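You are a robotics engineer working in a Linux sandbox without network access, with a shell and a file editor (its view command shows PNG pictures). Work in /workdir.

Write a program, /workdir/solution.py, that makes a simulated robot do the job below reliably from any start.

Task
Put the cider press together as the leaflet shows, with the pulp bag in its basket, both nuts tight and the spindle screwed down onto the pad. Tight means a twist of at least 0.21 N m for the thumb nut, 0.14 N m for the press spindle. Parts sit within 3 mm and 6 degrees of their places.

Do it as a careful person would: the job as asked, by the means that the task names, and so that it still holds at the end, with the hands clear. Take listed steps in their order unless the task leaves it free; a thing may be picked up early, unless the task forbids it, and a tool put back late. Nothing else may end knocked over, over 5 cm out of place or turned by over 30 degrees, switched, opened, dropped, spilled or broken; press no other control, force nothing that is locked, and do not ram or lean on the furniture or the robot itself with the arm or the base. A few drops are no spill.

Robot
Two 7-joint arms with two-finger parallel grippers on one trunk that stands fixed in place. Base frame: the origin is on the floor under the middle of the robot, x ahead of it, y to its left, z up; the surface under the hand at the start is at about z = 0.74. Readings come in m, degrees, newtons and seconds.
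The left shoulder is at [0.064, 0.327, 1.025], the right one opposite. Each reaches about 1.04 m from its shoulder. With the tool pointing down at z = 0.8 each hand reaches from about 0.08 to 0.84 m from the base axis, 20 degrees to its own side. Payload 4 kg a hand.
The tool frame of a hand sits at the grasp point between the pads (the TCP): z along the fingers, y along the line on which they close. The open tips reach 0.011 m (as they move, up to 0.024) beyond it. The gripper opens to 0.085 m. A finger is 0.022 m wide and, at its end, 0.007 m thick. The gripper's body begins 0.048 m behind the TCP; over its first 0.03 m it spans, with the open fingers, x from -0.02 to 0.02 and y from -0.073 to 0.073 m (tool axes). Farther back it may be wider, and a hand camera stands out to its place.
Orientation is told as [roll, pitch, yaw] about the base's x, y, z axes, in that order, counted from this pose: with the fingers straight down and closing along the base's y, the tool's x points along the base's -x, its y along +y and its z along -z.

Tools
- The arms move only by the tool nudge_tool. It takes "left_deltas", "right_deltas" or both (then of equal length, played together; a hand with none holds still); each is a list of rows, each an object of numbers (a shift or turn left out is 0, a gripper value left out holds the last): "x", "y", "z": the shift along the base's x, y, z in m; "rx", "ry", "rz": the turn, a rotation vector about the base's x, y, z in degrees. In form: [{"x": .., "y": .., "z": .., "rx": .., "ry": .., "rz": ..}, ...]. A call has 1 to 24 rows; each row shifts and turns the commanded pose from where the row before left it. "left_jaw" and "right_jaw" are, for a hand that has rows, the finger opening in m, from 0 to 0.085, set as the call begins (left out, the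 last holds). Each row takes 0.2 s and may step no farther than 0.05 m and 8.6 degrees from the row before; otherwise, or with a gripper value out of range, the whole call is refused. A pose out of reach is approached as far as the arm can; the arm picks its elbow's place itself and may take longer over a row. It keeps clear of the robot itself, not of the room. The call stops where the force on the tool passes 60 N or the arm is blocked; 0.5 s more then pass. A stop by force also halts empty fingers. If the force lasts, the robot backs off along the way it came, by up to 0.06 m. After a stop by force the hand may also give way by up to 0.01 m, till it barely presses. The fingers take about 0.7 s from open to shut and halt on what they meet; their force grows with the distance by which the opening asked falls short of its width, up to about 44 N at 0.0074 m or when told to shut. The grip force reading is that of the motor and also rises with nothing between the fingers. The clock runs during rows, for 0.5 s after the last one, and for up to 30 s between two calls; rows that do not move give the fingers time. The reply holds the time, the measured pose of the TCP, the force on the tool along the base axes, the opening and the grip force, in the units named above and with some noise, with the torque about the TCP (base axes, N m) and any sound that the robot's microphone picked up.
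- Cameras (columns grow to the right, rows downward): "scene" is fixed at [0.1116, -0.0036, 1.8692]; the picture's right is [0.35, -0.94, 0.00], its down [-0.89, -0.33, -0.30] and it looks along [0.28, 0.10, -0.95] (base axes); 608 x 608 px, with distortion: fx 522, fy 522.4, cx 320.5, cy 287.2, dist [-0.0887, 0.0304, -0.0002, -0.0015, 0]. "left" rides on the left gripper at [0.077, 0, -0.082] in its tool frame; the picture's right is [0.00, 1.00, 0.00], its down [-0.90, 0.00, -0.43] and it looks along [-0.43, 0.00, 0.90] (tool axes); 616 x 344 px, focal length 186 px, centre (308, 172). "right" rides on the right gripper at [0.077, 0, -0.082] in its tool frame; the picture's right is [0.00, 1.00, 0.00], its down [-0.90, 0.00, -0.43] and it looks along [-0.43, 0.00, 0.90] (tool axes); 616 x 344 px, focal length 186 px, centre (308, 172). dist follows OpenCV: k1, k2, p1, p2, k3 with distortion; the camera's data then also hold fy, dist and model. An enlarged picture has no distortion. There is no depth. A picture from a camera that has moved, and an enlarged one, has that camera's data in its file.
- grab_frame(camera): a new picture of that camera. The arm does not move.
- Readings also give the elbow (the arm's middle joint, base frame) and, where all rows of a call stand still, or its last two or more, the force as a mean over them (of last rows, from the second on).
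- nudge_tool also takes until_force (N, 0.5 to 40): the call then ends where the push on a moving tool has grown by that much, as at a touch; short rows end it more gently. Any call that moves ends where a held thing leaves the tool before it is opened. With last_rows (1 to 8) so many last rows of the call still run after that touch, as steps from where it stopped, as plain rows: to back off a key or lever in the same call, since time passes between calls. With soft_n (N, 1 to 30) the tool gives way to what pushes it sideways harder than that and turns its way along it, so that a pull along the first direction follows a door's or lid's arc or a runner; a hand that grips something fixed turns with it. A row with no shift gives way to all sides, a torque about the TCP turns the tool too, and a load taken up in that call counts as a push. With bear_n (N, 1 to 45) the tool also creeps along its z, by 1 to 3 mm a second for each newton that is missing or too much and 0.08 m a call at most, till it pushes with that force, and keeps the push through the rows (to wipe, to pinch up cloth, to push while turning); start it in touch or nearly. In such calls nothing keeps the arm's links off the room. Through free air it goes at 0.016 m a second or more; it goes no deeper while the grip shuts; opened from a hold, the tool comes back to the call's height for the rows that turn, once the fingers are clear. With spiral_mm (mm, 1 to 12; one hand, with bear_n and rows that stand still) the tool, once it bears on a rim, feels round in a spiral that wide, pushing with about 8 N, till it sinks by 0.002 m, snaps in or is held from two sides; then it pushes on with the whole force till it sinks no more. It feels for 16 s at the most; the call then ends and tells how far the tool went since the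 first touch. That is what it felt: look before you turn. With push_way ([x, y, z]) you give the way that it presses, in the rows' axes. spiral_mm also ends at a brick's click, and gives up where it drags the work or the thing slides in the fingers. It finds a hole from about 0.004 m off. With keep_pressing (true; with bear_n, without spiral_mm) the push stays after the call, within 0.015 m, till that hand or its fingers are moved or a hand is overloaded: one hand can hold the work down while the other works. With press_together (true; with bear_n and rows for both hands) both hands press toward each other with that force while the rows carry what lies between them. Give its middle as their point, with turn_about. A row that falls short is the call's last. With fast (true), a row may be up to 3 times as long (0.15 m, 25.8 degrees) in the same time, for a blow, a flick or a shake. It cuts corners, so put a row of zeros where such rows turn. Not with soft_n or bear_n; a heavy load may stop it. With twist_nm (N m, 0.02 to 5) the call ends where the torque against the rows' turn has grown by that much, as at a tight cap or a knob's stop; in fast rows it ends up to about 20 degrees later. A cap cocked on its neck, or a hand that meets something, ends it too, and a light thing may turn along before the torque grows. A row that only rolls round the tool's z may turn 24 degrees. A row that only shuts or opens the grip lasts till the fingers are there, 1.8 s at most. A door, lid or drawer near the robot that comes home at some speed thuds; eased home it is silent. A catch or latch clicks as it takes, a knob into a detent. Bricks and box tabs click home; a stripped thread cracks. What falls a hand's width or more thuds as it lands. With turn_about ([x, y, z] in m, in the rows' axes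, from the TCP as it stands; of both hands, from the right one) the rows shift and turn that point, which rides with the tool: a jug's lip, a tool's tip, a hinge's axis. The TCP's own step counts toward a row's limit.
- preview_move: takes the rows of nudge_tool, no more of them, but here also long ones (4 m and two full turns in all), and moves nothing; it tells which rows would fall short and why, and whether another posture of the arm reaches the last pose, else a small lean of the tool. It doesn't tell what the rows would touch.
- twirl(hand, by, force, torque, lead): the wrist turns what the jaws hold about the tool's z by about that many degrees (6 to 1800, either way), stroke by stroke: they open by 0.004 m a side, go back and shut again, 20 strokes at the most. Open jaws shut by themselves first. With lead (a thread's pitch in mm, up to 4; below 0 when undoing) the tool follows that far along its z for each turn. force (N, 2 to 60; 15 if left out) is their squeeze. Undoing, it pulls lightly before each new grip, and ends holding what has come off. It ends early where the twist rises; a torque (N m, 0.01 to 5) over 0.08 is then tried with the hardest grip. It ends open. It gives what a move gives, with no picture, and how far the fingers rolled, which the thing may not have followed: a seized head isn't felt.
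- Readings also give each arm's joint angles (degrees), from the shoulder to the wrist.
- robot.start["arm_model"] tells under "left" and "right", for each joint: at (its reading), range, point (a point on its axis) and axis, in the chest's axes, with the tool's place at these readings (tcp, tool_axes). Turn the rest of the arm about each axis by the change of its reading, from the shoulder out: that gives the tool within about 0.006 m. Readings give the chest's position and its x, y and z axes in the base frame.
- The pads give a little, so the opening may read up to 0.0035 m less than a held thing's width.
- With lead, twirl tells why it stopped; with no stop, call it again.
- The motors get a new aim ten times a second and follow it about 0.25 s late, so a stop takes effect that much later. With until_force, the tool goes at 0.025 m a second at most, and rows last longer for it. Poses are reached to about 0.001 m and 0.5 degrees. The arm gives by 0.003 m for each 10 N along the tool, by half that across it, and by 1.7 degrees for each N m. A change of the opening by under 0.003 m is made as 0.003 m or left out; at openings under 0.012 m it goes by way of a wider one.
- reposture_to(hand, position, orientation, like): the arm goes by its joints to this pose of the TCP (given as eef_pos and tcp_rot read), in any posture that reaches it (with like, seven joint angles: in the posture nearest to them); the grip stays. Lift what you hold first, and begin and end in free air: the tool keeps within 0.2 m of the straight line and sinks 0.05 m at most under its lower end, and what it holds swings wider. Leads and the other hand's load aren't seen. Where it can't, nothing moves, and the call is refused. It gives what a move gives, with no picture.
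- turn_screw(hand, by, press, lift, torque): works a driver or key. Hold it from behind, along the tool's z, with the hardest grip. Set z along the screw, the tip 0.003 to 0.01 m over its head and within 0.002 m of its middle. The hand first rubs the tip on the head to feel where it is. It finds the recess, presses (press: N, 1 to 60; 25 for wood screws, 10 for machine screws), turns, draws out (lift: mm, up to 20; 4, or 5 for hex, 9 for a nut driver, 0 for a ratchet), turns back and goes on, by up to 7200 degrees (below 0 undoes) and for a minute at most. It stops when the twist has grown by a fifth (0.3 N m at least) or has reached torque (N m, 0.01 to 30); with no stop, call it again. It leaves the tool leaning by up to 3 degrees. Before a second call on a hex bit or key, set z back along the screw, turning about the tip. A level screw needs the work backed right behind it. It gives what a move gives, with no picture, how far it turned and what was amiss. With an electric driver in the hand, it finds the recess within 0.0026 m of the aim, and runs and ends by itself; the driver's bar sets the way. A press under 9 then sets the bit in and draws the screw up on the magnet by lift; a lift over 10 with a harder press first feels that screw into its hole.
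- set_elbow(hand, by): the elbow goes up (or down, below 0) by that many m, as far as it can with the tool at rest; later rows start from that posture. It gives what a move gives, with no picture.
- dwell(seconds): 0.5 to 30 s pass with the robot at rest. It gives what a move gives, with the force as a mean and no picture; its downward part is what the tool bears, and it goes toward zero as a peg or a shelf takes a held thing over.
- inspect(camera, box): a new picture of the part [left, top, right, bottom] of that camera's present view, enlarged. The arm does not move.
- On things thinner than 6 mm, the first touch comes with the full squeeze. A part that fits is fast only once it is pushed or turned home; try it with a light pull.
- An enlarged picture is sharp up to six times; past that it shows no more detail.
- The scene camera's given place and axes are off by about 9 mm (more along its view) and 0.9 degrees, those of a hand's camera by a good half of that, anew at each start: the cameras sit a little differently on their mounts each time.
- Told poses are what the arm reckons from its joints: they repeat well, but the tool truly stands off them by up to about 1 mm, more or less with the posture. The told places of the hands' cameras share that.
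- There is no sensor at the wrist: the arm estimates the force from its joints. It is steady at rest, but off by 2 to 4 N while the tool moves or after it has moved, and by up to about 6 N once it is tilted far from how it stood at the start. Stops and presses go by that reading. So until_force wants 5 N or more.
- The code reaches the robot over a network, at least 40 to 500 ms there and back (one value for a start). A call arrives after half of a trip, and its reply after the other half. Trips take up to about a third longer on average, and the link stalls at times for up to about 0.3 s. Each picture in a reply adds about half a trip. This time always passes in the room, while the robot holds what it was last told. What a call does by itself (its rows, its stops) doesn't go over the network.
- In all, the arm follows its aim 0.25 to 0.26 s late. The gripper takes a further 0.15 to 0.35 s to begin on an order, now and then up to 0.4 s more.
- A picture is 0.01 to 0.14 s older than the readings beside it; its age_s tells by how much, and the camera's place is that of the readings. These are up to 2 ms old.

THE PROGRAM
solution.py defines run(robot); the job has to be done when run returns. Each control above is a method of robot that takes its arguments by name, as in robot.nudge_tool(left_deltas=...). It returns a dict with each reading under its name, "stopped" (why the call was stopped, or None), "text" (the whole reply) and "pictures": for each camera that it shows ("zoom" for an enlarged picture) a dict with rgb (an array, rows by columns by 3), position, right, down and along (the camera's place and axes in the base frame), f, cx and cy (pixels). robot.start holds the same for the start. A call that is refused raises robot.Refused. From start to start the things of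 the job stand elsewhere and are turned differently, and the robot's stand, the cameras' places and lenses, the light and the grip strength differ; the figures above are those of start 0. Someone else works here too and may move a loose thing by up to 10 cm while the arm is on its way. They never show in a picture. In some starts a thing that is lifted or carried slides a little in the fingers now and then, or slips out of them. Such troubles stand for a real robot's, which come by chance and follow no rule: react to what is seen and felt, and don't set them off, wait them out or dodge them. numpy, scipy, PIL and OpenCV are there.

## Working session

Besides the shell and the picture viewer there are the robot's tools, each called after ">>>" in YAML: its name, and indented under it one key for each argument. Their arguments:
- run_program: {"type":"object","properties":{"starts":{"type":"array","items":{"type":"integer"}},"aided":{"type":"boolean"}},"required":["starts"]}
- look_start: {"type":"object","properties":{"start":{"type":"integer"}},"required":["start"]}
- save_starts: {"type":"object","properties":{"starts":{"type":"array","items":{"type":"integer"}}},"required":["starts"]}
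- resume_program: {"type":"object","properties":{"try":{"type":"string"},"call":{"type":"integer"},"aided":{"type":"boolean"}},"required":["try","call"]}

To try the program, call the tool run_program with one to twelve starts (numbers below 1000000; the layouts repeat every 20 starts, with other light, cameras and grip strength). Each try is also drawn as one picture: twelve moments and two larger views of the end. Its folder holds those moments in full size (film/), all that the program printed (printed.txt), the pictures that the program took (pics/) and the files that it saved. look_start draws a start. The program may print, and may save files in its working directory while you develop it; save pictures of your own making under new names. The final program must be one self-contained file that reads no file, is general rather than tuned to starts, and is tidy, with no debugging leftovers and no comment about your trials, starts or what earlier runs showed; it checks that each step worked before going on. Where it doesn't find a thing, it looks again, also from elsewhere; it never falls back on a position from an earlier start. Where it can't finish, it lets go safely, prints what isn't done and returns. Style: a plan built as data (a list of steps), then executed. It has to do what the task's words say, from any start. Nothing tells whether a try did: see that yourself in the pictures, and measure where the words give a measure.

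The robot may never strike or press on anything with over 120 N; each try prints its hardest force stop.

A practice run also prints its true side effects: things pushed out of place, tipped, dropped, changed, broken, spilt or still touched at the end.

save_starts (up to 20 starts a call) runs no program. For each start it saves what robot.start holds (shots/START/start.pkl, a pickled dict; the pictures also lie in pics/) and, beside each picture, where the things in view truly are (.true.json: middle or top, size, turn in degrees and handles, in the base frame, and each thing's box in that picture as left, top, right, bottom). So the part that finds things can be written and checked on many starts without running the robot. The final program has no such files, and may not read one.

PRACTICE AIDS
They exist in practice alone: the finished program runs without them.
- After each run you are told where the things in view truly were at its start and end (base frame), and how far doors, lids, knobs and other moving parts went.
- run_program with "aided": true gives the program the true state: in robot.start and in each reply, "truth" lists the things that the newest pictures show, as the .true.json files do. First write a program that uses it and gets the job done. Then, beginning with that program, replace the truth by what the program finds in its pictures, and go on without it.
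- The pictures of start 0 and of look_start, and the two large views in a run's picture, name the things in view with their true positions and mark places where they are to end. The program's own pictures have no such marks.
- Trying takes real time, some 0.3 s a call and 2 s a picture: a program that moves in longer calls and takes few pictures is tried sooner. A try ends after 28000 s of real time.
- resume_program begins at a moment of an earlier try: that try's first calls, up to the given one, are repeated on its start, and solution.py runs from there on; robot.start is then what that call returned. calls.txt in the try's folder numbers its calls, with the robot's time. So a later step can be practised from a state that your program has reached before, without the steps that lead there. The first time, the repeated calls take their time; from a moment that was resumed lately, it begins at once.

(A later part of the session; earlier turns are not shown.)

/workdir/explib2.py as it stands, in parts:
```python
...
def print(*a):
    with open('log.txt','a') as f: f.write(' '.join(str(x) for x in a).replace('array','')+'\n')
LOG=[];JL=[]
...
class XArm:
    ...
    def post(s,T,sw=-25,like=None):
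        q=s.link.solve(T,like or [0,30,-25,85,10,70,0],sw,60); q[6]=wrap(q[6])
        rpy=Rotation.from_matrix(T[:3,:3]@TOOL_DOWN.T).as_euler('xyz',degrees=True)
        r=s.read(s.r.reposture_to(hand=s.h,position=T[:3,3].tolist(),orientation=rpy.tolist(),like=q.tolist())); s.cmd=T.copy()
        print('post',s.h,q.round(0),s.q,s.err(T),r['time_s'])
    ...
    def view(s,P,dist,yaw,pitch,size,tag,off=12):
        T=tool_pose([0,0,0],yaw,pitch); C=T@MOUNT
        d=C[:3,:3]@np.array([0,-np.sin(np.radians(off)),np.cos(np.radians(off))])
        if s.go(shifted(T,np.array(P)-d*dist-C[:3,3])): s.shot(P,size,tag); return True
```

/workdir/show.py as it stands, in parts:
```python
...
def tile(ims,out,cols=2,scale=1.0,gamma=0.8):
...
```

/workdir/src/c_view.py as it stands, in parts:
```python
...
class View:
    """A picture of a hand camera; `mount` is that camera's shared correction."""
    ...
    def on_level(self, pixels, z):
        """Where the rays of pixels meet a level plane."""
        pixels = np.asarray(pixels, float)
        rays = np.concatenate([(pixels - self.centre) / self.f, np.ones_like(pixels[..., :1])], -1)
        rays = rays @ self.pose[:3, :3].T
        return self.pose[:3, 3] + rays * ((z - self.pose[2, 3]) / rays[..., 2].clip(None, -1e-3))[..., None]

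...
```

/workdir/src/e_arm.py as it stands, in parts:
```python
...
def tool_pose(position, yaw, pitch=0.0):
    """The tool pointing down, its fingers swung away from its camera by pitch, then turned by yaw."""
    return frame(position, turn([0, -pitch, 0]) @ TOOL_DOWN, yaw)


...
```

```bash
cd /workdir && cat src/c_view.py src/e_arm.py explib2.py body.py dev.py show.py
```

```text
# ---------------------------------------------------------------- pictures

MOUNT = frame([0.077, 0, -0.081], unit(np.array([[0, 1, 0], [-0.9026, 0, -0.4304], [-0.4304, 0, 0.9026]])).T)


class View:
    """A picture of a hand camera; `mount` is that camera's shared correction."""

    def __init__(self, picture, mount, opening):
        self.rgb = picture["rgb"]
        self.f, self.centre = picture["f"], np.array([picture["cx"], picture["cy"]]) - 0.5
        axes = np.array([picture["right"], picture["down"], picture["along"]]).T
        self.told = frame(picture["position"], Rotation.from_matrix(axes).as_matrix())
        self.tool = self.told @ inverse(MOUNT)
        self.mount, self.opening = mount, opening
        self.size = np.array(self.rgb.shape[1::-1])
        light = np.log(cv2.GaussianBlur(self.rgb.astype(np.float32), (0, 0), 0.9) + 14)
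        grey = light.mean(2, keepdims=True)
        channels = np.concatenate([grey, 1.6 * (light - grey)], 2)
        self.slopes = [cv2.Sobel(channels, cv2.CV_32F, dx, 1 - dx, ksize=3, scale=1 / 8) for dx in (1, 0)]
        self.grain = float(np.median(np.linalg.norm(self.slopes[0][::3, ::3], axis=2)))

    @property
    def pose(self):
        return self.told @ self.mount

    def project(self, points):
        """Pixels and depths of points."""
        local = apply(inverse(self.pose), points)
        depth = local[..., 2]
        return local[..., :2] / depth.clip(1e-3)[..., None] * self.f + self.centre, depth

    def on_level(self, pixels, z):
        """Where the rays of pixels meet a level plane."""
        pixels = np.asarray(pixels, float)
        rays = np.concatenate([(pixels - self.centre) / self.f, np.ones_like(pixels[..., :1])], -1)
        rays = rays @ self.pose[:3, :3].T
        return self.pose[:3, 3] + rays * ((z - self.pose[2, 3]) / rays[..., 2].clip(None, -1e-3))[..., None]

    def inside(self, pixels, margin=3):
        return ((pixels >= margin) & (pixels <= self.size - 1 - margin)).all(-1)

    def contrast(self, pixels, normals, steps):
        """Strength of the picture's edges across the normals, at steps (px) along them."""
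        tangents = normals[:, ::-1] * [1, -1]
        total = 0
        for side in (-1.5, 0, 1.5):
            where = (pixels + side * tangents)[:, None] + normals[:, None] * steps[None, :, None]
            where = where.astype(np.float32)
            for axis in (0, 1):
                slope = cv2.remap(self.slopes[axis], where, None, cv2.INTER_LINEAR)
                total = total + slope * normals[:, None, None, axis]
        return np.linalg.norm(total, axis=2) / 3

    def hidden(self, points, triangles):
        """Which points lie behind one of the triangles."""
        camera = self.pose[:3, 3]
        a, b, c = (triangles[:, k] - camera for k in range(3))
        volume = (np.cross(a, b) * c).sum(1)
        pixels, depth = self.project(triangles)
        off = ((pixels < 0).all(1) | (pixels > self.size).all(1)).any(1) & (depth > 0).all(1)
        keep = (volume < -1e-13) & ~off & (depth > 0).any(1)
        a, b, c, volume = a[keep], b[keep], c[keep], volume[keep, None]
        rays = (points - camera).astype(np.float32)
        u, v, w = (rays @ (np.cross(p, q) / volume).T.astype(np.float32) for p, q in ((b, c), (c, a), (a, b)))
        beyond = 1 + 0.0008 / np.linalg.norm(rays, axis=1, keepdims=True)
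        return ((u >= 0) & (v >= 0) & (w >= 0) & (u + v + w > beyond)).any(1)

    def outline(self, shape, pose, blockers=(), most=500):
        """Points on the shape's edges that this picture shows, and their directions (shape's frame)."""
        camera = apply(inverse(pose), self.pose[:3, 3])
        facing = np.einsum("eki,ei->ek", shape.normals, camera - shape.ends.mean(1)) > 0
        ends = shape.ends[(shape.crease & facing.any(1)) | (facing[:, 0] != facing[:, 1])]
        pixels, depth = self.project(apply(pose, ends))
        lengths = np.linalg.norm(np.diff(pixels.clip(-200, self.size + 200), axis=1)[:, 0], axis=1)
        lengths *= (depth > 0.02).all(1)
        if lengths.sum() < 10:
            return np.zeros((0, 3)), np.zeros((0, 3))
        total = np.cumsum(lengths)
        marks = np.arange(1.0, total[-1], max(2.0, total[-1] / (2 * most)))
        index = np.searchsorted(total, marks)
        along = ends[index, 1] - ends[index, 0]
        points = ends[index, 1] - along * ((total[index] - marks) / lengths[index])[:, None]
        seen = self.inside(self.project(apply(pose, points))[0])
        points, along = points[seen], along[seen]
        solids = [(shape, pose), (fingers(round(self.opening, 3)), self.tool), *blockers]
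        seen = ~self.hidden(apply(pose, points), np.concatenate([apply(p, s.triangles) for s, p in solids]))
        return points[seen], unit(along[seen])


class Trace:
    """The edges that a picture has across a shape's outline."""

    def __init__(self, view, outline, pose, axes, reach):
        points, along = apply(pose, outline[0]), outline[1] @ pose[:3, :3].T
        camera = view.pose
        self.pixels, depth = view.project(points)
        normals = unit(view.project(points + 1e-4 * along)[0] - self.pixels)[:, ::-1] * [1, -1]
        local = apply(inverse(camera), points)
        pull = np.c_[normals, -(normals * local[:, :2]).sum(1) / depth] * (view.f / depth)[:, None]
        world = pull @ camera[:3, :3].T
        self.by_pose = np.c_[world @ axes / 1000, np.radians(np.cross(points - pose[:3, 3], world) @ axes)]
        self.by_mount = -np.c_[pull / 1000, np.radians(np.cross(local, pull))]
        self.steps = np.arange(-reach - 1, reach + 2.0)
        strength = view.contrast(self.pixels, normals, self.steps)
        left, middle, right = strength[:, :-2], strength[:, 1:-1], strength[:, 2:]
        floor = 0.008 + 2.5 * view.grain
        self.peaks = ((middle > left) & (middle >= right)) * middle ** 2 / (middle ** 2 + floor ** 2)
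        self.places = self.steps[1:-1] + (0.5 * (right - left) / (2 * middle - left - right).clip(1e-9)).clip(-0.5, 0.5)

    def nearest(self, width):
        """Offset of the likeliest edge at each point, and how well it matches."""
        match = self.peaks * np.exp(-0.5 * (self.places / width) ** 2)
        rows, best = np.arange(len(match)), match.argmax(1)
        return self.places[rows, best], match[rows, best]

    def votes(self, moves, width):
        """How well the edges match after each of these small moves."""
        span = self.peaks.shape[1]
        offsets = np.arange(span) - span // 2
        spread = np.zeros_like(self.peaks)
        for shift in range(-math.ceil(2 * width), math.ceil(2 * width) + 1):
            gap = np.roll(self.places, shift, 1) - offsets
            spread = np.maximum(spread, np.roll(self.peaks, shift, 1) * np.exp(-0.5 * (gap / width) ** 2))
        index = np.rint(self.by_pose @ moves.T).astype(int).clip(-(span // 2), span // 2) + span // 2
        return np.take_along_axis(spread, index, 1).sum(0)


def nudged(pose, axes, move):
    """The pose after a shift (mm) and a turn (degrees) given in these axes."""
    return frame(pose[:3, 3] + axes @ move[:3] / 1000, turn(axes @ move[3:]) @ pose[:3, :3])


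def sweep(shape, pose, views, span, axes=np.eye(3), blockers=()):
    """The pose within the span (mm, degrees) whose outline lies on most edges."""
    span = np.array(span, float)
    for _ in range(2):
        outlines = [(v, v.outline(shape, pose, blockers, 250)) for v in views]
        outlines = [(v, o) for v, o in outlines if len(o[0])]
        if not outlines:
            break
        rates = np.abs(np.concatenate([Trace(v, o, pose, axes, 1).by_pose for v, o in outlines]))
        rates = np.percentile(rates, 85, axis=0)
        width = 1.5
        while np.prod(2 * np.ceil(span * rates / width) + 1) > 6000:
            width *= 1.15
        counts = np.ceil(span * rates / width).astype(int)
        grids = [np.linspace(-s, s, 2 * n + 1) if n else [0.0] for s, n in zip(span, counts)]
        moves = np.stack(np.meshgrid(*grids), -1).reshape(-1, 6)
        reach = math.ceil(np.linalg.norm(span * rates) + 2 * width)
        votes = sum(Trace(v, o, pose, axes, reach).votes(moves, 0.8 * width) for v, o in outlines)
        pose = nudged(pose, axes, moves[votes.argmax()])
        span = np.minimum(span, np.maximum(0.3 * span, 2 * span / counts.clip(1)))
    return pose


def fit(shape, pose, views, doubt, axes=np.eye(3), blockers=(), mount_doubt=None, widths=(3, 2, 1.5, 1.2, 1.2)):
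    """Lay a shape's outline on the pictures' edges; gives its pose and the share of the outline that matches.

    doubt holds how far each shift (mm) and turn (degrees) is expected to be off. With mount_doubt
    the views' common mount is corrected as well.
    """
    doubt = np.r_[doubt, np.zeros(6) if mount_doubt is None else mount_doubt]
    gone, share = np.zeros(12), 0.0
    for count, width in enumerate(widths):
        if count % 3 == 0:
            outlines = [(v, v.outline(shape, pose, blockers)) for v in views]
        traces = [Trace(v, o, pose, axes, math.ceil(3 * width)) for v, o in outlines if len(o[0])]
        if sum(len(t.pixels) for t in traces) < 12:
            return pose, 0.0
        offsets, matches = np.concatenate([t.nearest(width) for t in traces], 1)
        rates = np.concatenate([np.c_[t.by_pose, t.by_mount] for t in traces]) * doubt
        weighted = rates.T * (matches / (4 * width ** 2))
        step = np.linalg.solve(weighted @ rates + np.eye(12), weighted @ offsets - gone)
        gone += step
        pose, share = nudged(pose, axes, (step * doubt)[:6]), float(matches.mean())
        if mount_doubt is not None:
            views[0].mount[:] = views[0].mount @ nudged(np.eye(4), np.eye(3), (step * doubt)[6:])
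    return pose, share

# ---------------------------------------------------------------- arms

class Setback(Exception):
    """A step did not go as it should; it may be tried again."""


def tool_pose(position, yaw, pitch=0.0):
    """The tool pointing down, its fingers swung away from its camera by pitch, then turned by yaw."""
    return frame(position, turn([0, -pitch, 0]) @ TOOL_DOWN, yaw)


def between(start, goal, laps=0, step=0.04, angle=8.0):
    """Poses from start to goal on a straight line, with so many extra turns about the vertical."""
    change = Rotation.from_matrix(goal[:3, :3] @ start[:3, :3].T).as_quat()
    spin = wrap(2 * math.degrees(math.atan2(change[2], change[3]))) + 360 * laps
    swing = rotvec(turn([0, 0, -spin]) @ goal[:3, :3] @ start[:3, :3].T)
    shift = goal[:3, 3] - start[:3, 3]
    count = max(1, math.ceil(np.linalg.norm(shift) / step), math.ceil(math.hypot(spin, *swing) / angle))
    return [frame(start[:3, 3] + shift * s, turn(swing * s) @ start[:3, :3], spin * s)
            for s in np.arange(1, count + 1) / count]


class Linkage:
    """The joints of one arm."""

    def __init__(self, model, chest):
        self.zero, self.limits = np.array(model["at"]), np.array(model["range"])
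        self.points = apply(chest, model["point"])
        self.axes = unit(np.array(model["axis"]) @ chest[:3, :3].T)
        self.tool = chest @ frame(model["tcp"], Rotation.from_matrix(np.array(model["tool_axes"]).T).as_matrix())

    def forward(self, joints):
        """Tool pose, and the joints' points and axes."""
        chain, points, axes = np.eye(4), [], []
        for point, axis, spin in zip(self.points, self.axes, turn(self.axes * (joints - self.zero)[:, None])):
            points.append(apply(chain, point))
            axes.append(chain[:3, :3] @ axis)
            chain = chain @ frame(point - spin @ point, spin)
        return chain @ self.tool, np.array(points), np.array(axes)

    def solve(self, goal, joints, swivel=None, rounds=12):
        """Joints near the given ones that reach the goal, or None; swivel sets the third joint."""
        joints = np.array(joints, float)
        for _ in range(rounds):
            pose, points, axes = self.forward(joints)
            error = np.r_[goal[:3, 3] - pose[:3, 3], 0.3 * np.radians(rotvec(goal[:3, :3] @ pose[:3, :3].T))]
            jacobian = np.r_[np.cross(axes, pose[:3, 3] - points).T, 0.3 * axes.T]
            if swivel is not None:
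                error = np.r_[error, 0.1 * math.radians(swivel - joints[2])]
                jacobian = np.r_[jacobian, 0.1 * np.eye(7)[2:3]]
            if np.linalg.norm(error) < 1e-3:
                return joints
            change = jacobian.T @ np.linalg.solve(jacobian @ jacobian.T + 1e-4 * np.eye(len(error)), error)
            joints += np.degrees(change * min(1.0, 0.5 / np.abs(change).max()))
        return None

    def follow(self, path, joints):
        """The joints after a path and their least margin to a limit on it."""
        margin = 360.0
        for pose in path[(len(path) - 1) % 3::3]:
            joints = self.solve(pose, joints)
            if joints is None:
                return None, -360.0
            margin = min(margin, self.margin(joints))
        return joints, margin

    def margin(self, joints):
        return float(min((joints - self.limits[:, 0]).min(), (self.limits[:, 1] - joints).min()))

import pickle
def print(*a):
    with open('log.txt','a') as f: f.write(' '.join(str(x) for x in a).replace('array','')+'\n')
LOG=[];JL=[]
def rpy2R(rpy): return Rotation.from_euler('xyz',rpy,degrees=True).as_matrix()@TOOL_DOWN
class XArm:
    def __init__(s,robot,h):
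        s.r=robot;s.h=h;st=robot.start
        s.read(st)
        if 'arm_model' in st: s.link=Linkage(st['arm_model'][h],frame(st['chest position'],np.array(st['chest axes']).T))
        s.cmd=s.pose.copy()
    def read(s,r):
        h=s.h
        if h+'_eef_pos' in r:
            s.pose=frame(r[h+'_eef_pos'],rpy2R(r[h+'_tcp_rot'])); s.q=np.array(r[h+'_joint angles']); s.w=r[h+'_gripper_width']; s.F=np.array(r[h+'_ft_force']); s.Tq=np.array(r[h+'_wrist_torque'])
        return r
    def run(s,path,jaw=None,**k):
        while path:
            rows=[];prev=s.cmd
            for p in path[:24]:
                rows.append(dict(zip(('x','y','z','rx','ry','rz'),map(float,np.r_[p[:3,3]-prev[:3,3],rotvec(p[:3,:3]@prev[:3,:3].T)])))); prev=p
            path=path[24:]
            kk={s.h+'_deltas':rows,**k}
            if jaw is not None: kk[s.h+'_jaw']=jaw
            r=s.read(s.r.nudge_tool(**kk)); s.cmd=prev
            if r['stopped']: print('STOP',r['stopped']); s.cmd=s.pose.copy(); break
            if np.linalg.norm(s.pose[:3,3]-prev[:3,3])>0.008 or np.linalg.norm(rotvec(s.pose[:3,:3]@prev[:3,:3].T))>2: print('SHORT',r['text'].split('chest axes')[1][60:]); s.cmd=s.pose.copy(); break
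        return r
    def go(s,T,jaw=None,step=0.04,**k):
        c=[(s.link.follow(between(s.cmd,T,l),s.q),l) for l in (0,1,-1)]
        (q,m),l=max(c,key=lambda c:min(c[0][1],10)-abs(c[1])*0.1)
        if m<3: print('skip',T[:3,3],m,q); return None
        r=s.run(between(s.cmd,T,l,step),jaw,**k)
        print(s.h[0],T[:3,3].round(3),'err',s.err(T),'q',s.q,'pred',None if q is None else (q-s.q).round(0),'m',round(m))
        return r
    def err(s,T): return (1e3*(s.pose[:3,3]-T[:3,3])).round(1),rotvec(s.pose[:3,:3]@T[:3,:3].T).round(1)
    def post(s,T,sw=-25,like=None):
        q=s.link.solve(T,like or [0,30,-25,85,10,70,0],sw,60); q[6]=wrap(q[6])
        rpy=Rotation.from_matrix(T[:3,:3]@TOOL_DOWN.T).as_euler('xyz',degrees=True)
        r=s.read(s.r.reposture_to(hand=s.h,position=T[:3,3].tolist(),orientation=rpy.tolist(),like=q.tolist())); s.cmd=T.copy()
        print('post',s.h,q.round(0),s.q,s.err(T),r['time_s'])
    def jaw(s,w): r=s.run([s.cmd],w); print('jaw',w,s.w,r[s.h+'_gripper_force']); return r
    def shot(s,P,size,tag):
        d=apply(inverse(s.pose@MOUNT),P); u=308+185.5*d[0]/d[2]; v=172+185.5*d[1]/d[2]
        hh=max(29,min(172,185.5*size/2/d[2])); w=hh*616/344
        u=np.clip(u,w,616-w); v=np.clip(v,hh,344-hh)
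        r=s.r.inspect(camera=s.h,box=[int(u-w),int(v-hh),int(u+w),int(v+hh)])
        LOG.append(dict(tag=tag,hand=s.h,pic=r['pictures']['zoom'],T=s.pose,q=s.q,w=s.w,truth=r.get('truth')))
        pickle.dump(LOG,open('log.pkl','wb'))
    def view(s,P,dist,yaw,pitch,size,tag,off=12):
        T=tool_pose([0,0,0],yaw,pitch); C=T@MOUNT
        d=C[:3,:3]@np.array([0,-np.sin(np.radians(off)),np.cos(np.radians(off))])
        if s.go(shifted(T,np.array(P)-d*dist-C[:3,3])): s.shot(P,size,tag); return True
def run(robot):
    np.set_printoptions(suppress=True,linewidth=200,precision=4)
    l=XArm(robot,'left');r=XArm(robot,'right')
    HL=tool_pose([0.42,0.45,1.08],90); HR=tool_pose([0.42,-0.45,1.08],-90)
    r.post(HR); l.post(HL)
    B=[t for t in robot.start['truth'] if t['name']=='press base'][0]
    B=np.r_[np.array(B['centre'][:2])+0.0125*np.array([-np.sin(np.radians(B['yaw'])),np.cos(np.radians(B['yaw']))]),0.79]
    for a,s,H,ys in ((l,1,HL,(0.52,0.3,0.08)),(r,-1,HR,(0.46,0.24,0.02))):
        for y in ys:
            T=tool_pose([0,0,0],s*90,-12); C=T@MOUNT
            if a.go(shifted(T,np.array([0.48,s*y,1.14])-C[:3,3])):
                x=robot.inspect(camera=a.h,box=[103,0,513,229])
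                LOG.append(dict(tag='survey',hand=a.h,pic=x['pictures']['zoom'],T=a.pose,q=a.q,w=a.w,truth=x.get('truth')))
        az=np.degrees(np.arctan2(s*B[1]-0.33,B[0]-0.06))
        for yaw,pitch,d in ((30,-15,0.33),(90,20,0.33),(180,25,0.33),(270,20,0.33),(180,0,0.28)):
            a.view(B,d,s*(yaw+az),pitch,0.24,'base')
        a.go(H)
    pickle.dump(LOG,open('log.pkl','wb'))
import glob,pickle,sys
for f in sorted(glob.glob('/workdir/src/[a-y]_*.py')): exec(compile(open(f).read(),f,'exec'))
from show import tile
np.set_printoptions(precision=4,suppress=True,linewidth=160)
def overlay(v,items,blockers=(),scale=1):
    a=v.rgb.astype(float); im=(255*np.clip(a/np.percentile(a,99.7),0,1)**0.8).astype(np.uint8)
    if scale!=1: im=cv2.resize(im,None,fx=scale,fy=scale,interpolation=cv2.INTER_CUBIC)
    for k,(s,T) in enumerate(items):
        o=v.outline(s,T,list(blockers)+[x for j,x in enumerate(items) if j!=k],400)[0]
        for p in v.project(apply(T,o))[0]: 
            x,y=np.rint((p+0.5)*scale-0.5).astype(int); im[y,x]=(255,0,255); im[min(y+1,im.shape[0]-1),x]=(255,0,255)
    return im
def crop(v,im,s,T,pad=15):
    p=v.project(apply(T,s.corners()))[0]; a=np.clip(p.min(0)-pad,0,v.size-2).astype(int); b=np.clip(p.max(0)+pad,a+2,v.size).astype(int)
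    return im[a[1]:b[1],a[0]:b[0]]
import pickle,sys,numpy as np
from PIL import Image
def tile(ims,out,cols=2,scale=1.0,gamma=0.8):
    o=[]
    for a in ims:
        a=np.asarray(a).astype(float); a=255*np.clip(a/np.percentile(a,99.7),0,1)**gamma
        i=Image.fromarray(a.astype(np.uint8))
        if scale!=1: i=i.resize((int(i.width*scale),int(i.height*scale)),Image.LANCZOS)
        o.append(i)
    w=max(i.width for i in o);h=max(i.height for i in o)
    M=Image.new('RGB',(w*cols,h*((len(o)+cols-1)//cols)))
    for k,i in enumerate(o): M.paste(i,((k%cols)*w,(k//cols)*h))
    M.save(out)
```

```bash
cd /workdir && ls runs && cat > tmp/v1.py <<'E'
from dev import *
import glob
ims=[]
for s in (1,2,5):
    L=pickle.load(open(f'runs/008_start{s}/log.pkl','rb'))
    ims+= [e['pic']['rgb'] for e in L if e['tag']=='survey']
tile(ims,'tmp/o.png',3,0.8)
E
./py tmp/v1.py; grep -c skip runs/008_start*/log.txt; nproc
```

```text
002_start0
003_start0
004_start0
005_start0
006_start0
007_start0
008_start1
008_start10
008_start2
008_start3
008_start4
008_start5
008_start6
008_start7
008_start8
008_start9
runs/008_start1/log.txt:4
runs/008_start10/log.txt:3
runs/008_start2/log.txt:3
runs/008_start3/log.txt:3
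runs/008_start4/log.txt:2
runs/008_start5/log.txt:2
runs/008_start6/log.txt:5
runs/008_start7/log.txt:4
runs/008_start8/log.txt:4
runs/008_start9/log.txt:2
2
```

View /workdir/tmp/o.png

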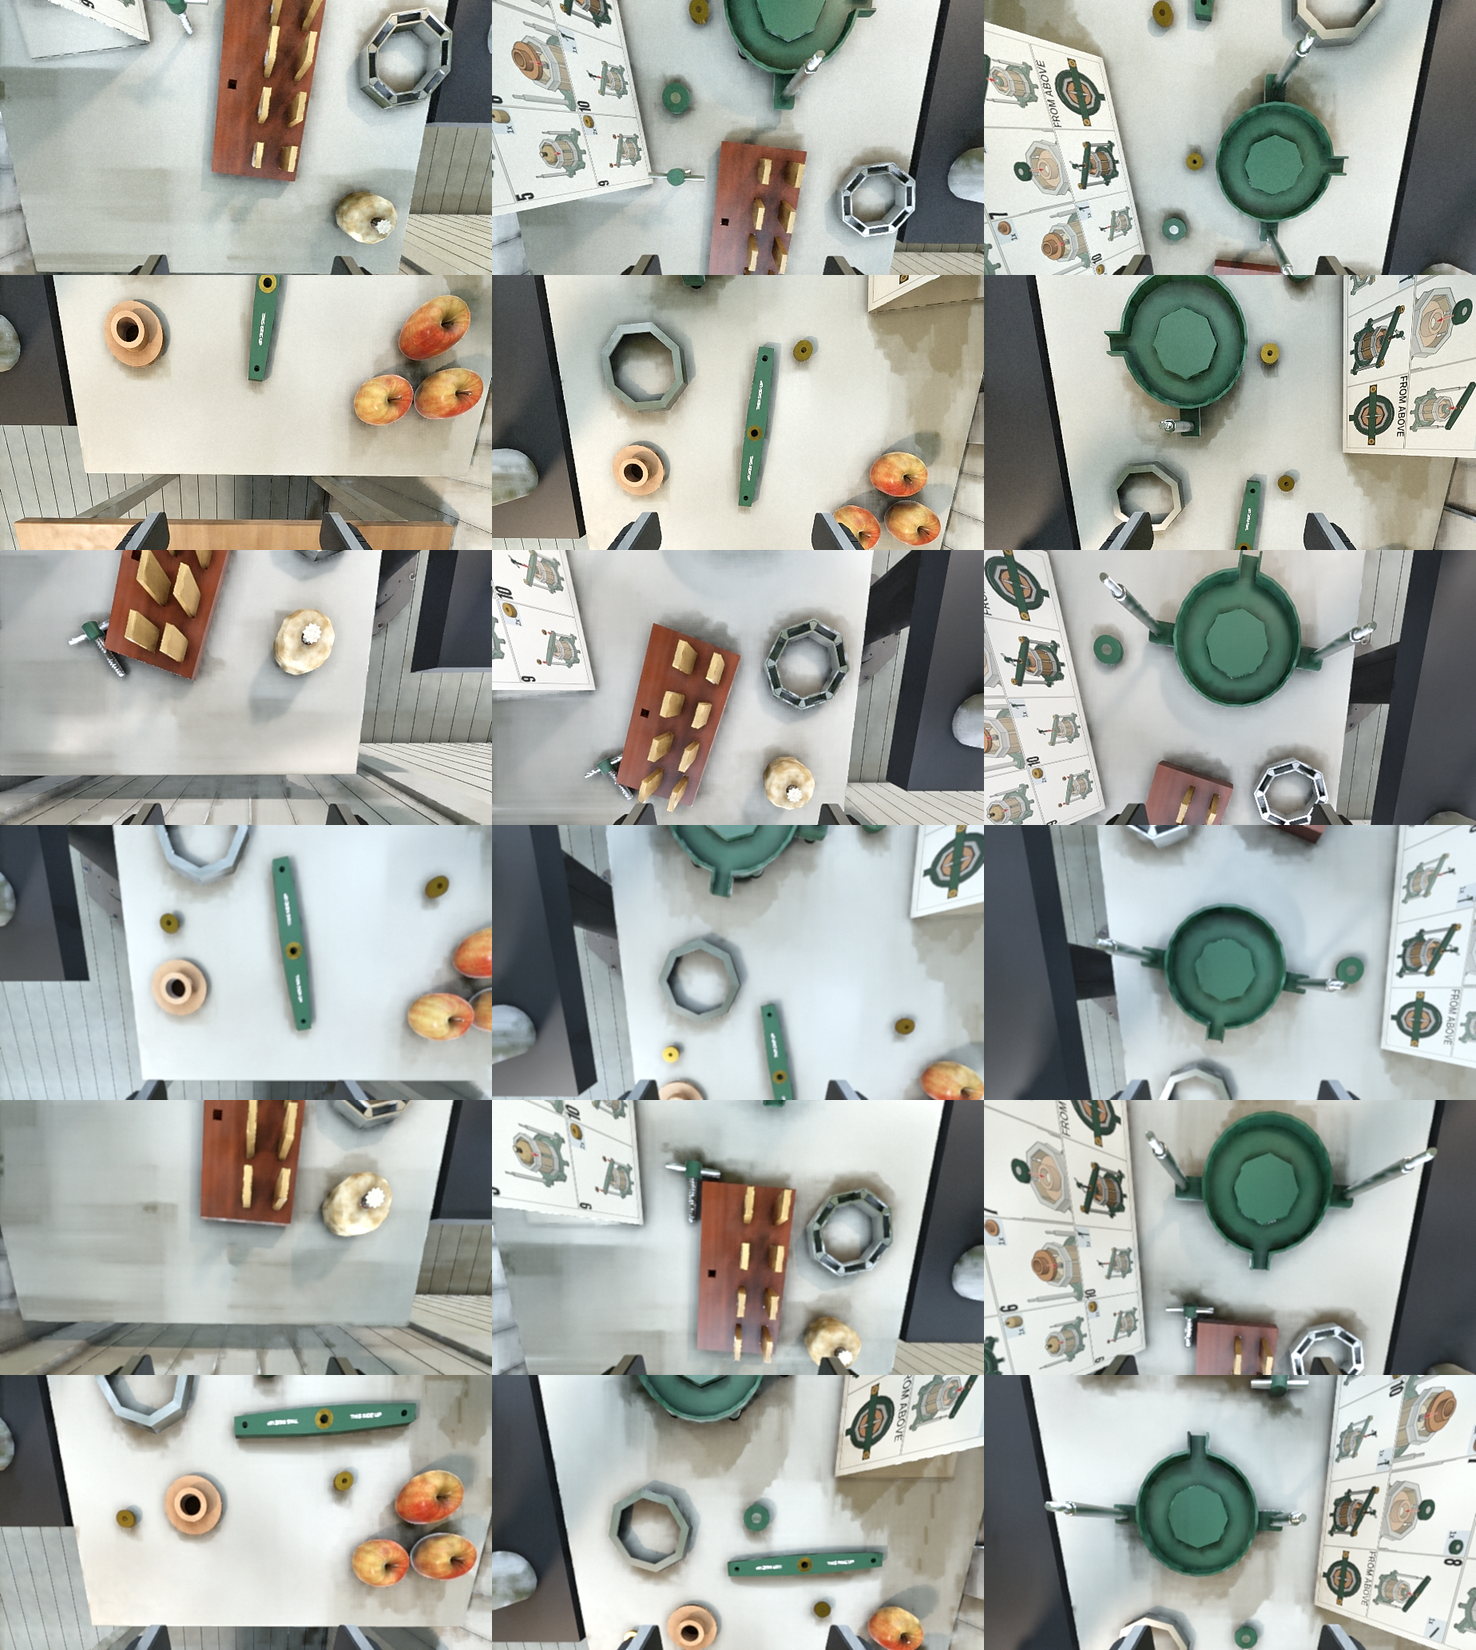

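```bash
cd /workdir && cat > tmp/v1.py <<'E'
from dev import *
import glob
ims=[]
for s in (3,4,6,7,8,9,10):
    L=pickle.load(open(f'runs/008_start{s}/log.pkl','rb'))
    ims+= [e['pic']['rgb'] for e in L if e['tag']=='survey' and e['hand']=='left']
tile(ims,'tmp/o.png',3,0.75)
E
./py tmp/v1.py; cat runs/008_start6/log.txt
```

```text
post right [-39.  11. -25.  89.   5.  81. 104.] [-39.1  11.2 -25.1  88.8   4.6  81.2 103.7] (([ 0. , -0.5,  0.1]), ([0.2, 0.2, 0. ])) 3.5
post left [-39.  11. -25.  89.   5.  81. 104.] [-37.1  10.9 -22.6  89.1   4.2  81.  103.9] (([ 0.1,  0.2, -0.3]), ([-0. ,  0.1,  0.2])) 6.7
l [0.48  0.578 1.045] err (([ 0.8, -0.9,  1.1]), ([ 0.1, -0.1, -0.1])) q [-46.9  31.6 -18.8  66.6  -0.6  89.2 120.2] pred [ 0. -0.  1.  0. -0. -0.  1.] m 28
l [0.48  0.358 1.045] err (([ 0. ,  0.4, -0.1]), ([ 0.1, -0.1, -0.1])) q [-29.9  19.3 -24.3  86.5  -4.2  77.2  97.8] pred [ 0. -0.  0.  0. -0.  0. -0.] m 35
l [0.48  0.138 1.045] err (([-0.1, -0.8, -0.6]), ([ 0.3, -0. ,  0. ])) q [ -3.1  21.3 -29.   84.6  -0.6  71.8  66.3] pred [-1. -0. -1.  0. -0. -0.  0.] m 43
skip [ 0.5626 -0.0517  1.0217] -360.0 None
l [ 0.449 -0.104  1.015] err (([-0.5, -0.3, -0.4]), ([ 0.4, -0.2, -0. ])) q [ 48.7  46.5 -25.3  48.9  36.2  97.   63.3] pred [-1.  0. -3.  0.  1.  0. -1.] m 20
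skip [ 0.5791 -0.1061  1.0074] -360.0 None
skip [0.5542 0.022  1.0154] -82.73573474888673 [  0.606   60.3989 -78.5598  48.2599  40.4769  97.7971 257.7357]
l [ 0.493 -0.033  0.981] err (([ 0.6, -0. ,  0.6]), ([ 0.1,  0.1, -0.1])) q [ 31.7  39.2 -16.8  63.6  10.7  78.8  -6.9] pred [ 0. -0.  1.  0. -0. -0.  0.] m 17
l [0.42 0.45 1.08] err (([-0.5,  0.4,  0. ]), ([-0.3, -0.3,  0.2])) q [-30.6   9.9 -14.1  89.6   2.1  80.6 106.2] pred [-3.  1. -4. -0.  1.  0. -1.] m 36
r [ 0.48  -0.518  1.045] err (([0.1, 0.3, 0.4]), ([ 0.2, -0.1,  0.2])) q [-45.2  27.5 -23.   74.2  -0.8  85.2 114.4] pred [ 1. -0.  1.  0. -0. -0.  0.] m 32
r [ 0.48  -0.298  1.045] err (([ 0. , -0.1,  0.2]), ([ 0. , -0.1,  0.1])) q [-25.3  18.6 -28.5  88.   -3.3  75.1  89. ] pred [-0.  0. -0.  0.  0. -0. -0.] m 38
r [ 0.48  -0.078  1.045] err (([-0.3,  0.6,  0. ]), ([-0.3, -0. ,  0.1])) q [  3.9  24.6 -31.2  80.4   2.7  72.   57.3] pred [-1.  0. -1.  0.  0. -0. -0.] m 45
skip [ 0.5635 -0.0374  1.0217] 1.7623498710817103 [ 19.5657  58.6753 -42.9025  23.9133  27.6971 115.2377 144.2748]
r [0.457 0.028 1.015] err (([ 0.2, -0.2,  0.1]), ([-0.3,  0. , -0.3])) q [ 39.8  39.6 -27.   62.5  34.1  92.2  58.2] pred [-1. -0. -2.  0.  1. -0. -1.] m 25
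skip [0.5863 0.0147 1.0074] -360.0 None
r [ 0.546 -0.11   1.015] err (([0.1, 0.1, 0.2]), ([-0.1,  0.2,  0.1])) q [ 14.   36.7   1.   63.4 -19.3  87.3 -67.7] pred [-1. -0. -1.  0.  1. -1. -0.] m 5
r [ 0.492 -0.047  0.981] err (([-0.7,  0.1,  0.3]), ([-0.2, -0.1,  0.1])) q [ 24.7  31.8 -14.5  76.3   8.1  72.8  -6.3] pred [-0.  0. -0. -0. -0.  0.  0.] m 27
r [ 0.42 -0.45  1.08] err (([-0.7, -0.6,  0.8]), ([ 0.1,  0.2, -0.2])) q [-30.9  10.2 -14.7  89.2   2.5  81.2 105.8] pred [-1. -0. -1.  0.  0. -0. -0.] m 36
```

View /workdir/tmp/o.png

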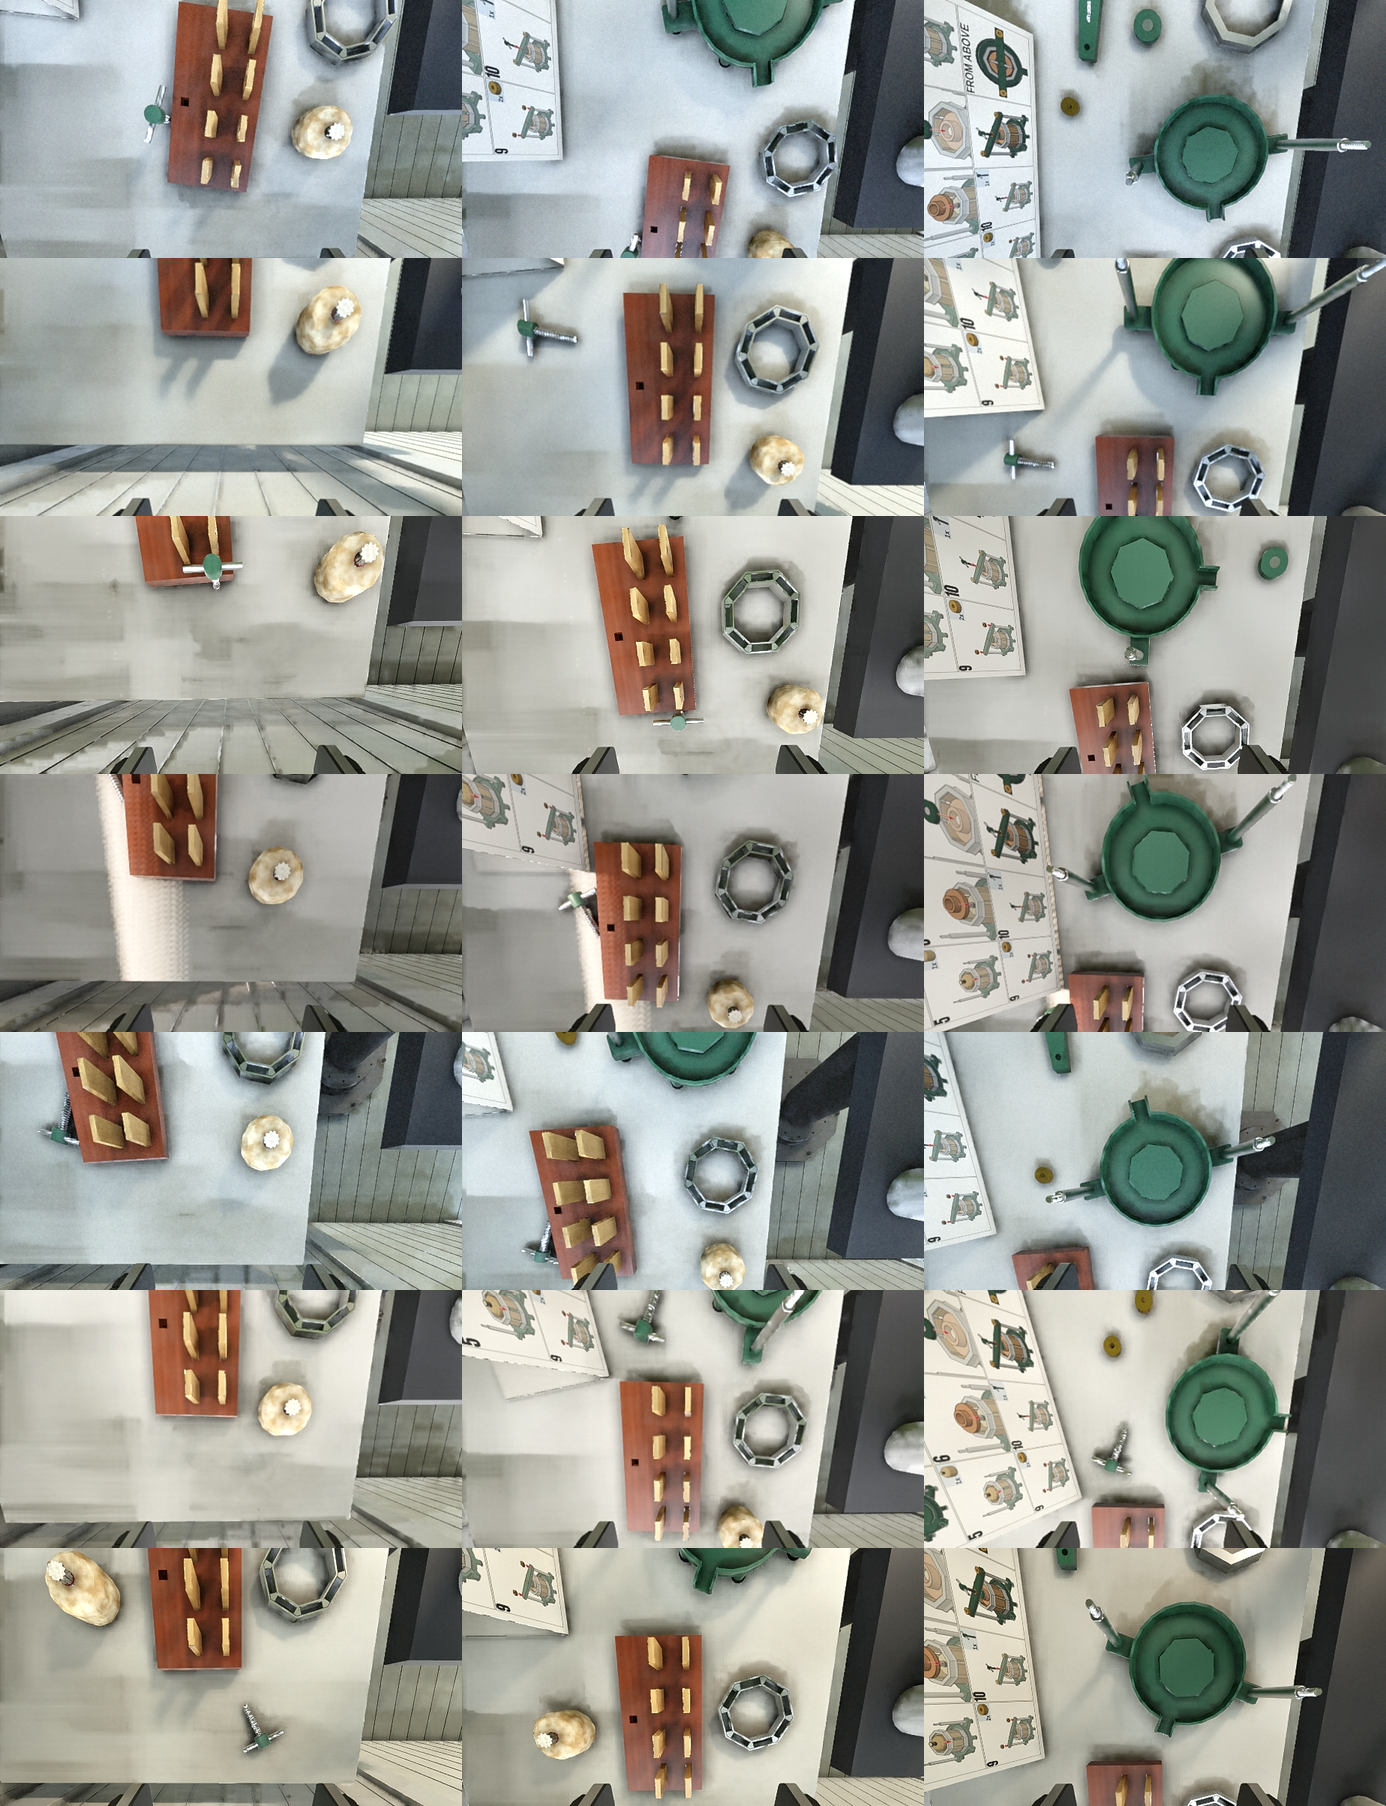

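```bash
cd /workdir && cat > tmp/v2.py <<'E'
from dev import *
for s,k,px in ((2,0,(97/0.8,82/0.8)),(5,1,((694-492)/0.8,(1168-1100)/0.8)),(7,1,((575-462)/0.75,(901-774)/0.75)),(8,0,(57/0.75,(1134-1032)/0.75))):
    L=pickle.load(open(f'runs/008_start{s}/log.pkl','rb'))
    e=[e for e in L if e['tag']=='survey'][k]
    v=View(e['pic'],np.eye(4),0.085)
    print(s,v.on_level(px,0.755), [ (t['centre'],t['yaw']) for t in e['truth'] if 'rack' in t['name']][:1], [t for t in e['truth'] if 'base' in t['name']][:1])
E
./py tmp/v2.py; python3 -c "
import json
for t in json.load(open('/workdir/shots/2/pics/000_scene.true.json')): print(t)" | cut -c1-200 | head -20
```

```text
2 [0.7117 0.4122 0.755 ] [] [{'name': 'press base', 'centre': [0.468, -0.018, 0.831], 'size': [0.27, 0.207, 0.182], 'yaw': -10.0, 'tilt': 0, 'foot_top_z': [0.74, 0.922]}]
5 [0.5484 0.1712 0.755 ] [] [{'name': 'press base', 'centre': [0.427, 0.003, 0.831], 'size': [0.27, 0.207, 0.182], 'yaw': 177.0, 'tilt': 0, 'foot_top_z': [0.74, 0.922]}]
7 [0.6857 0.2729 0.755 ] [] [{'name': 'press base', 'centre': [0.471, -0.012, 0.831], 'size': [0.27, 0.207, 0.182], 'yaw': 19.0, 'tilt': 0, 'foot_top_z': [0.74, 0.922]}]
8 [0.7782 0.4504 0.755 ] [] [{'name': 'press base', 'centre': [0.479, 0.065, 0.831], 'size': [0.27, 0.207, 0.182], 'yaw': 15.0, 'tilt': 0, 'foot_top_z': [0.74, 0.922]}]
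time_s
things
```

```bash
cd /workdir && cat > body.py <<'E'
def run(robot):
    np.set_printoptions(suppress=True,linewidth=200,precision=4)
    l=XArm(robot,'left');r=XArm(robot,'right')
    HL=tool_pose([0.42,0.45,1.08],90); HR=tool_pose([0.42,-0.45,1.08],-90)
    r.post(HR); l.post(HL)
    B=[t for t in robot.start['truth'] if t['name']=='press base'][0]
    P={-10:[0.7117,0.4122,0.755],177:[0.5484,0.1712,0.755],19:[0.6857,0.2729,0.755],15:[0.7782,0.4504,0.755]}[int(B['yaw'])]
    for yaw,pitch,d in ((180,-25,0.27),(180,0,0.27),(120,0,0.27),(240,0,0.27),(90,0,0.27),(30,0,0.27),(0,-20,0.27),(0,0,0.27)):
        l.view(P,d,yaw,pitch,0.14,'sp')
    pickle.dump(LOG,open('log.pkl','wb'))
E
cat src/a_geom.py src/b_parts.py src/c_view.py src/e_arm.py explib2.py body.py > solution.py
```

```text
(no output)
```

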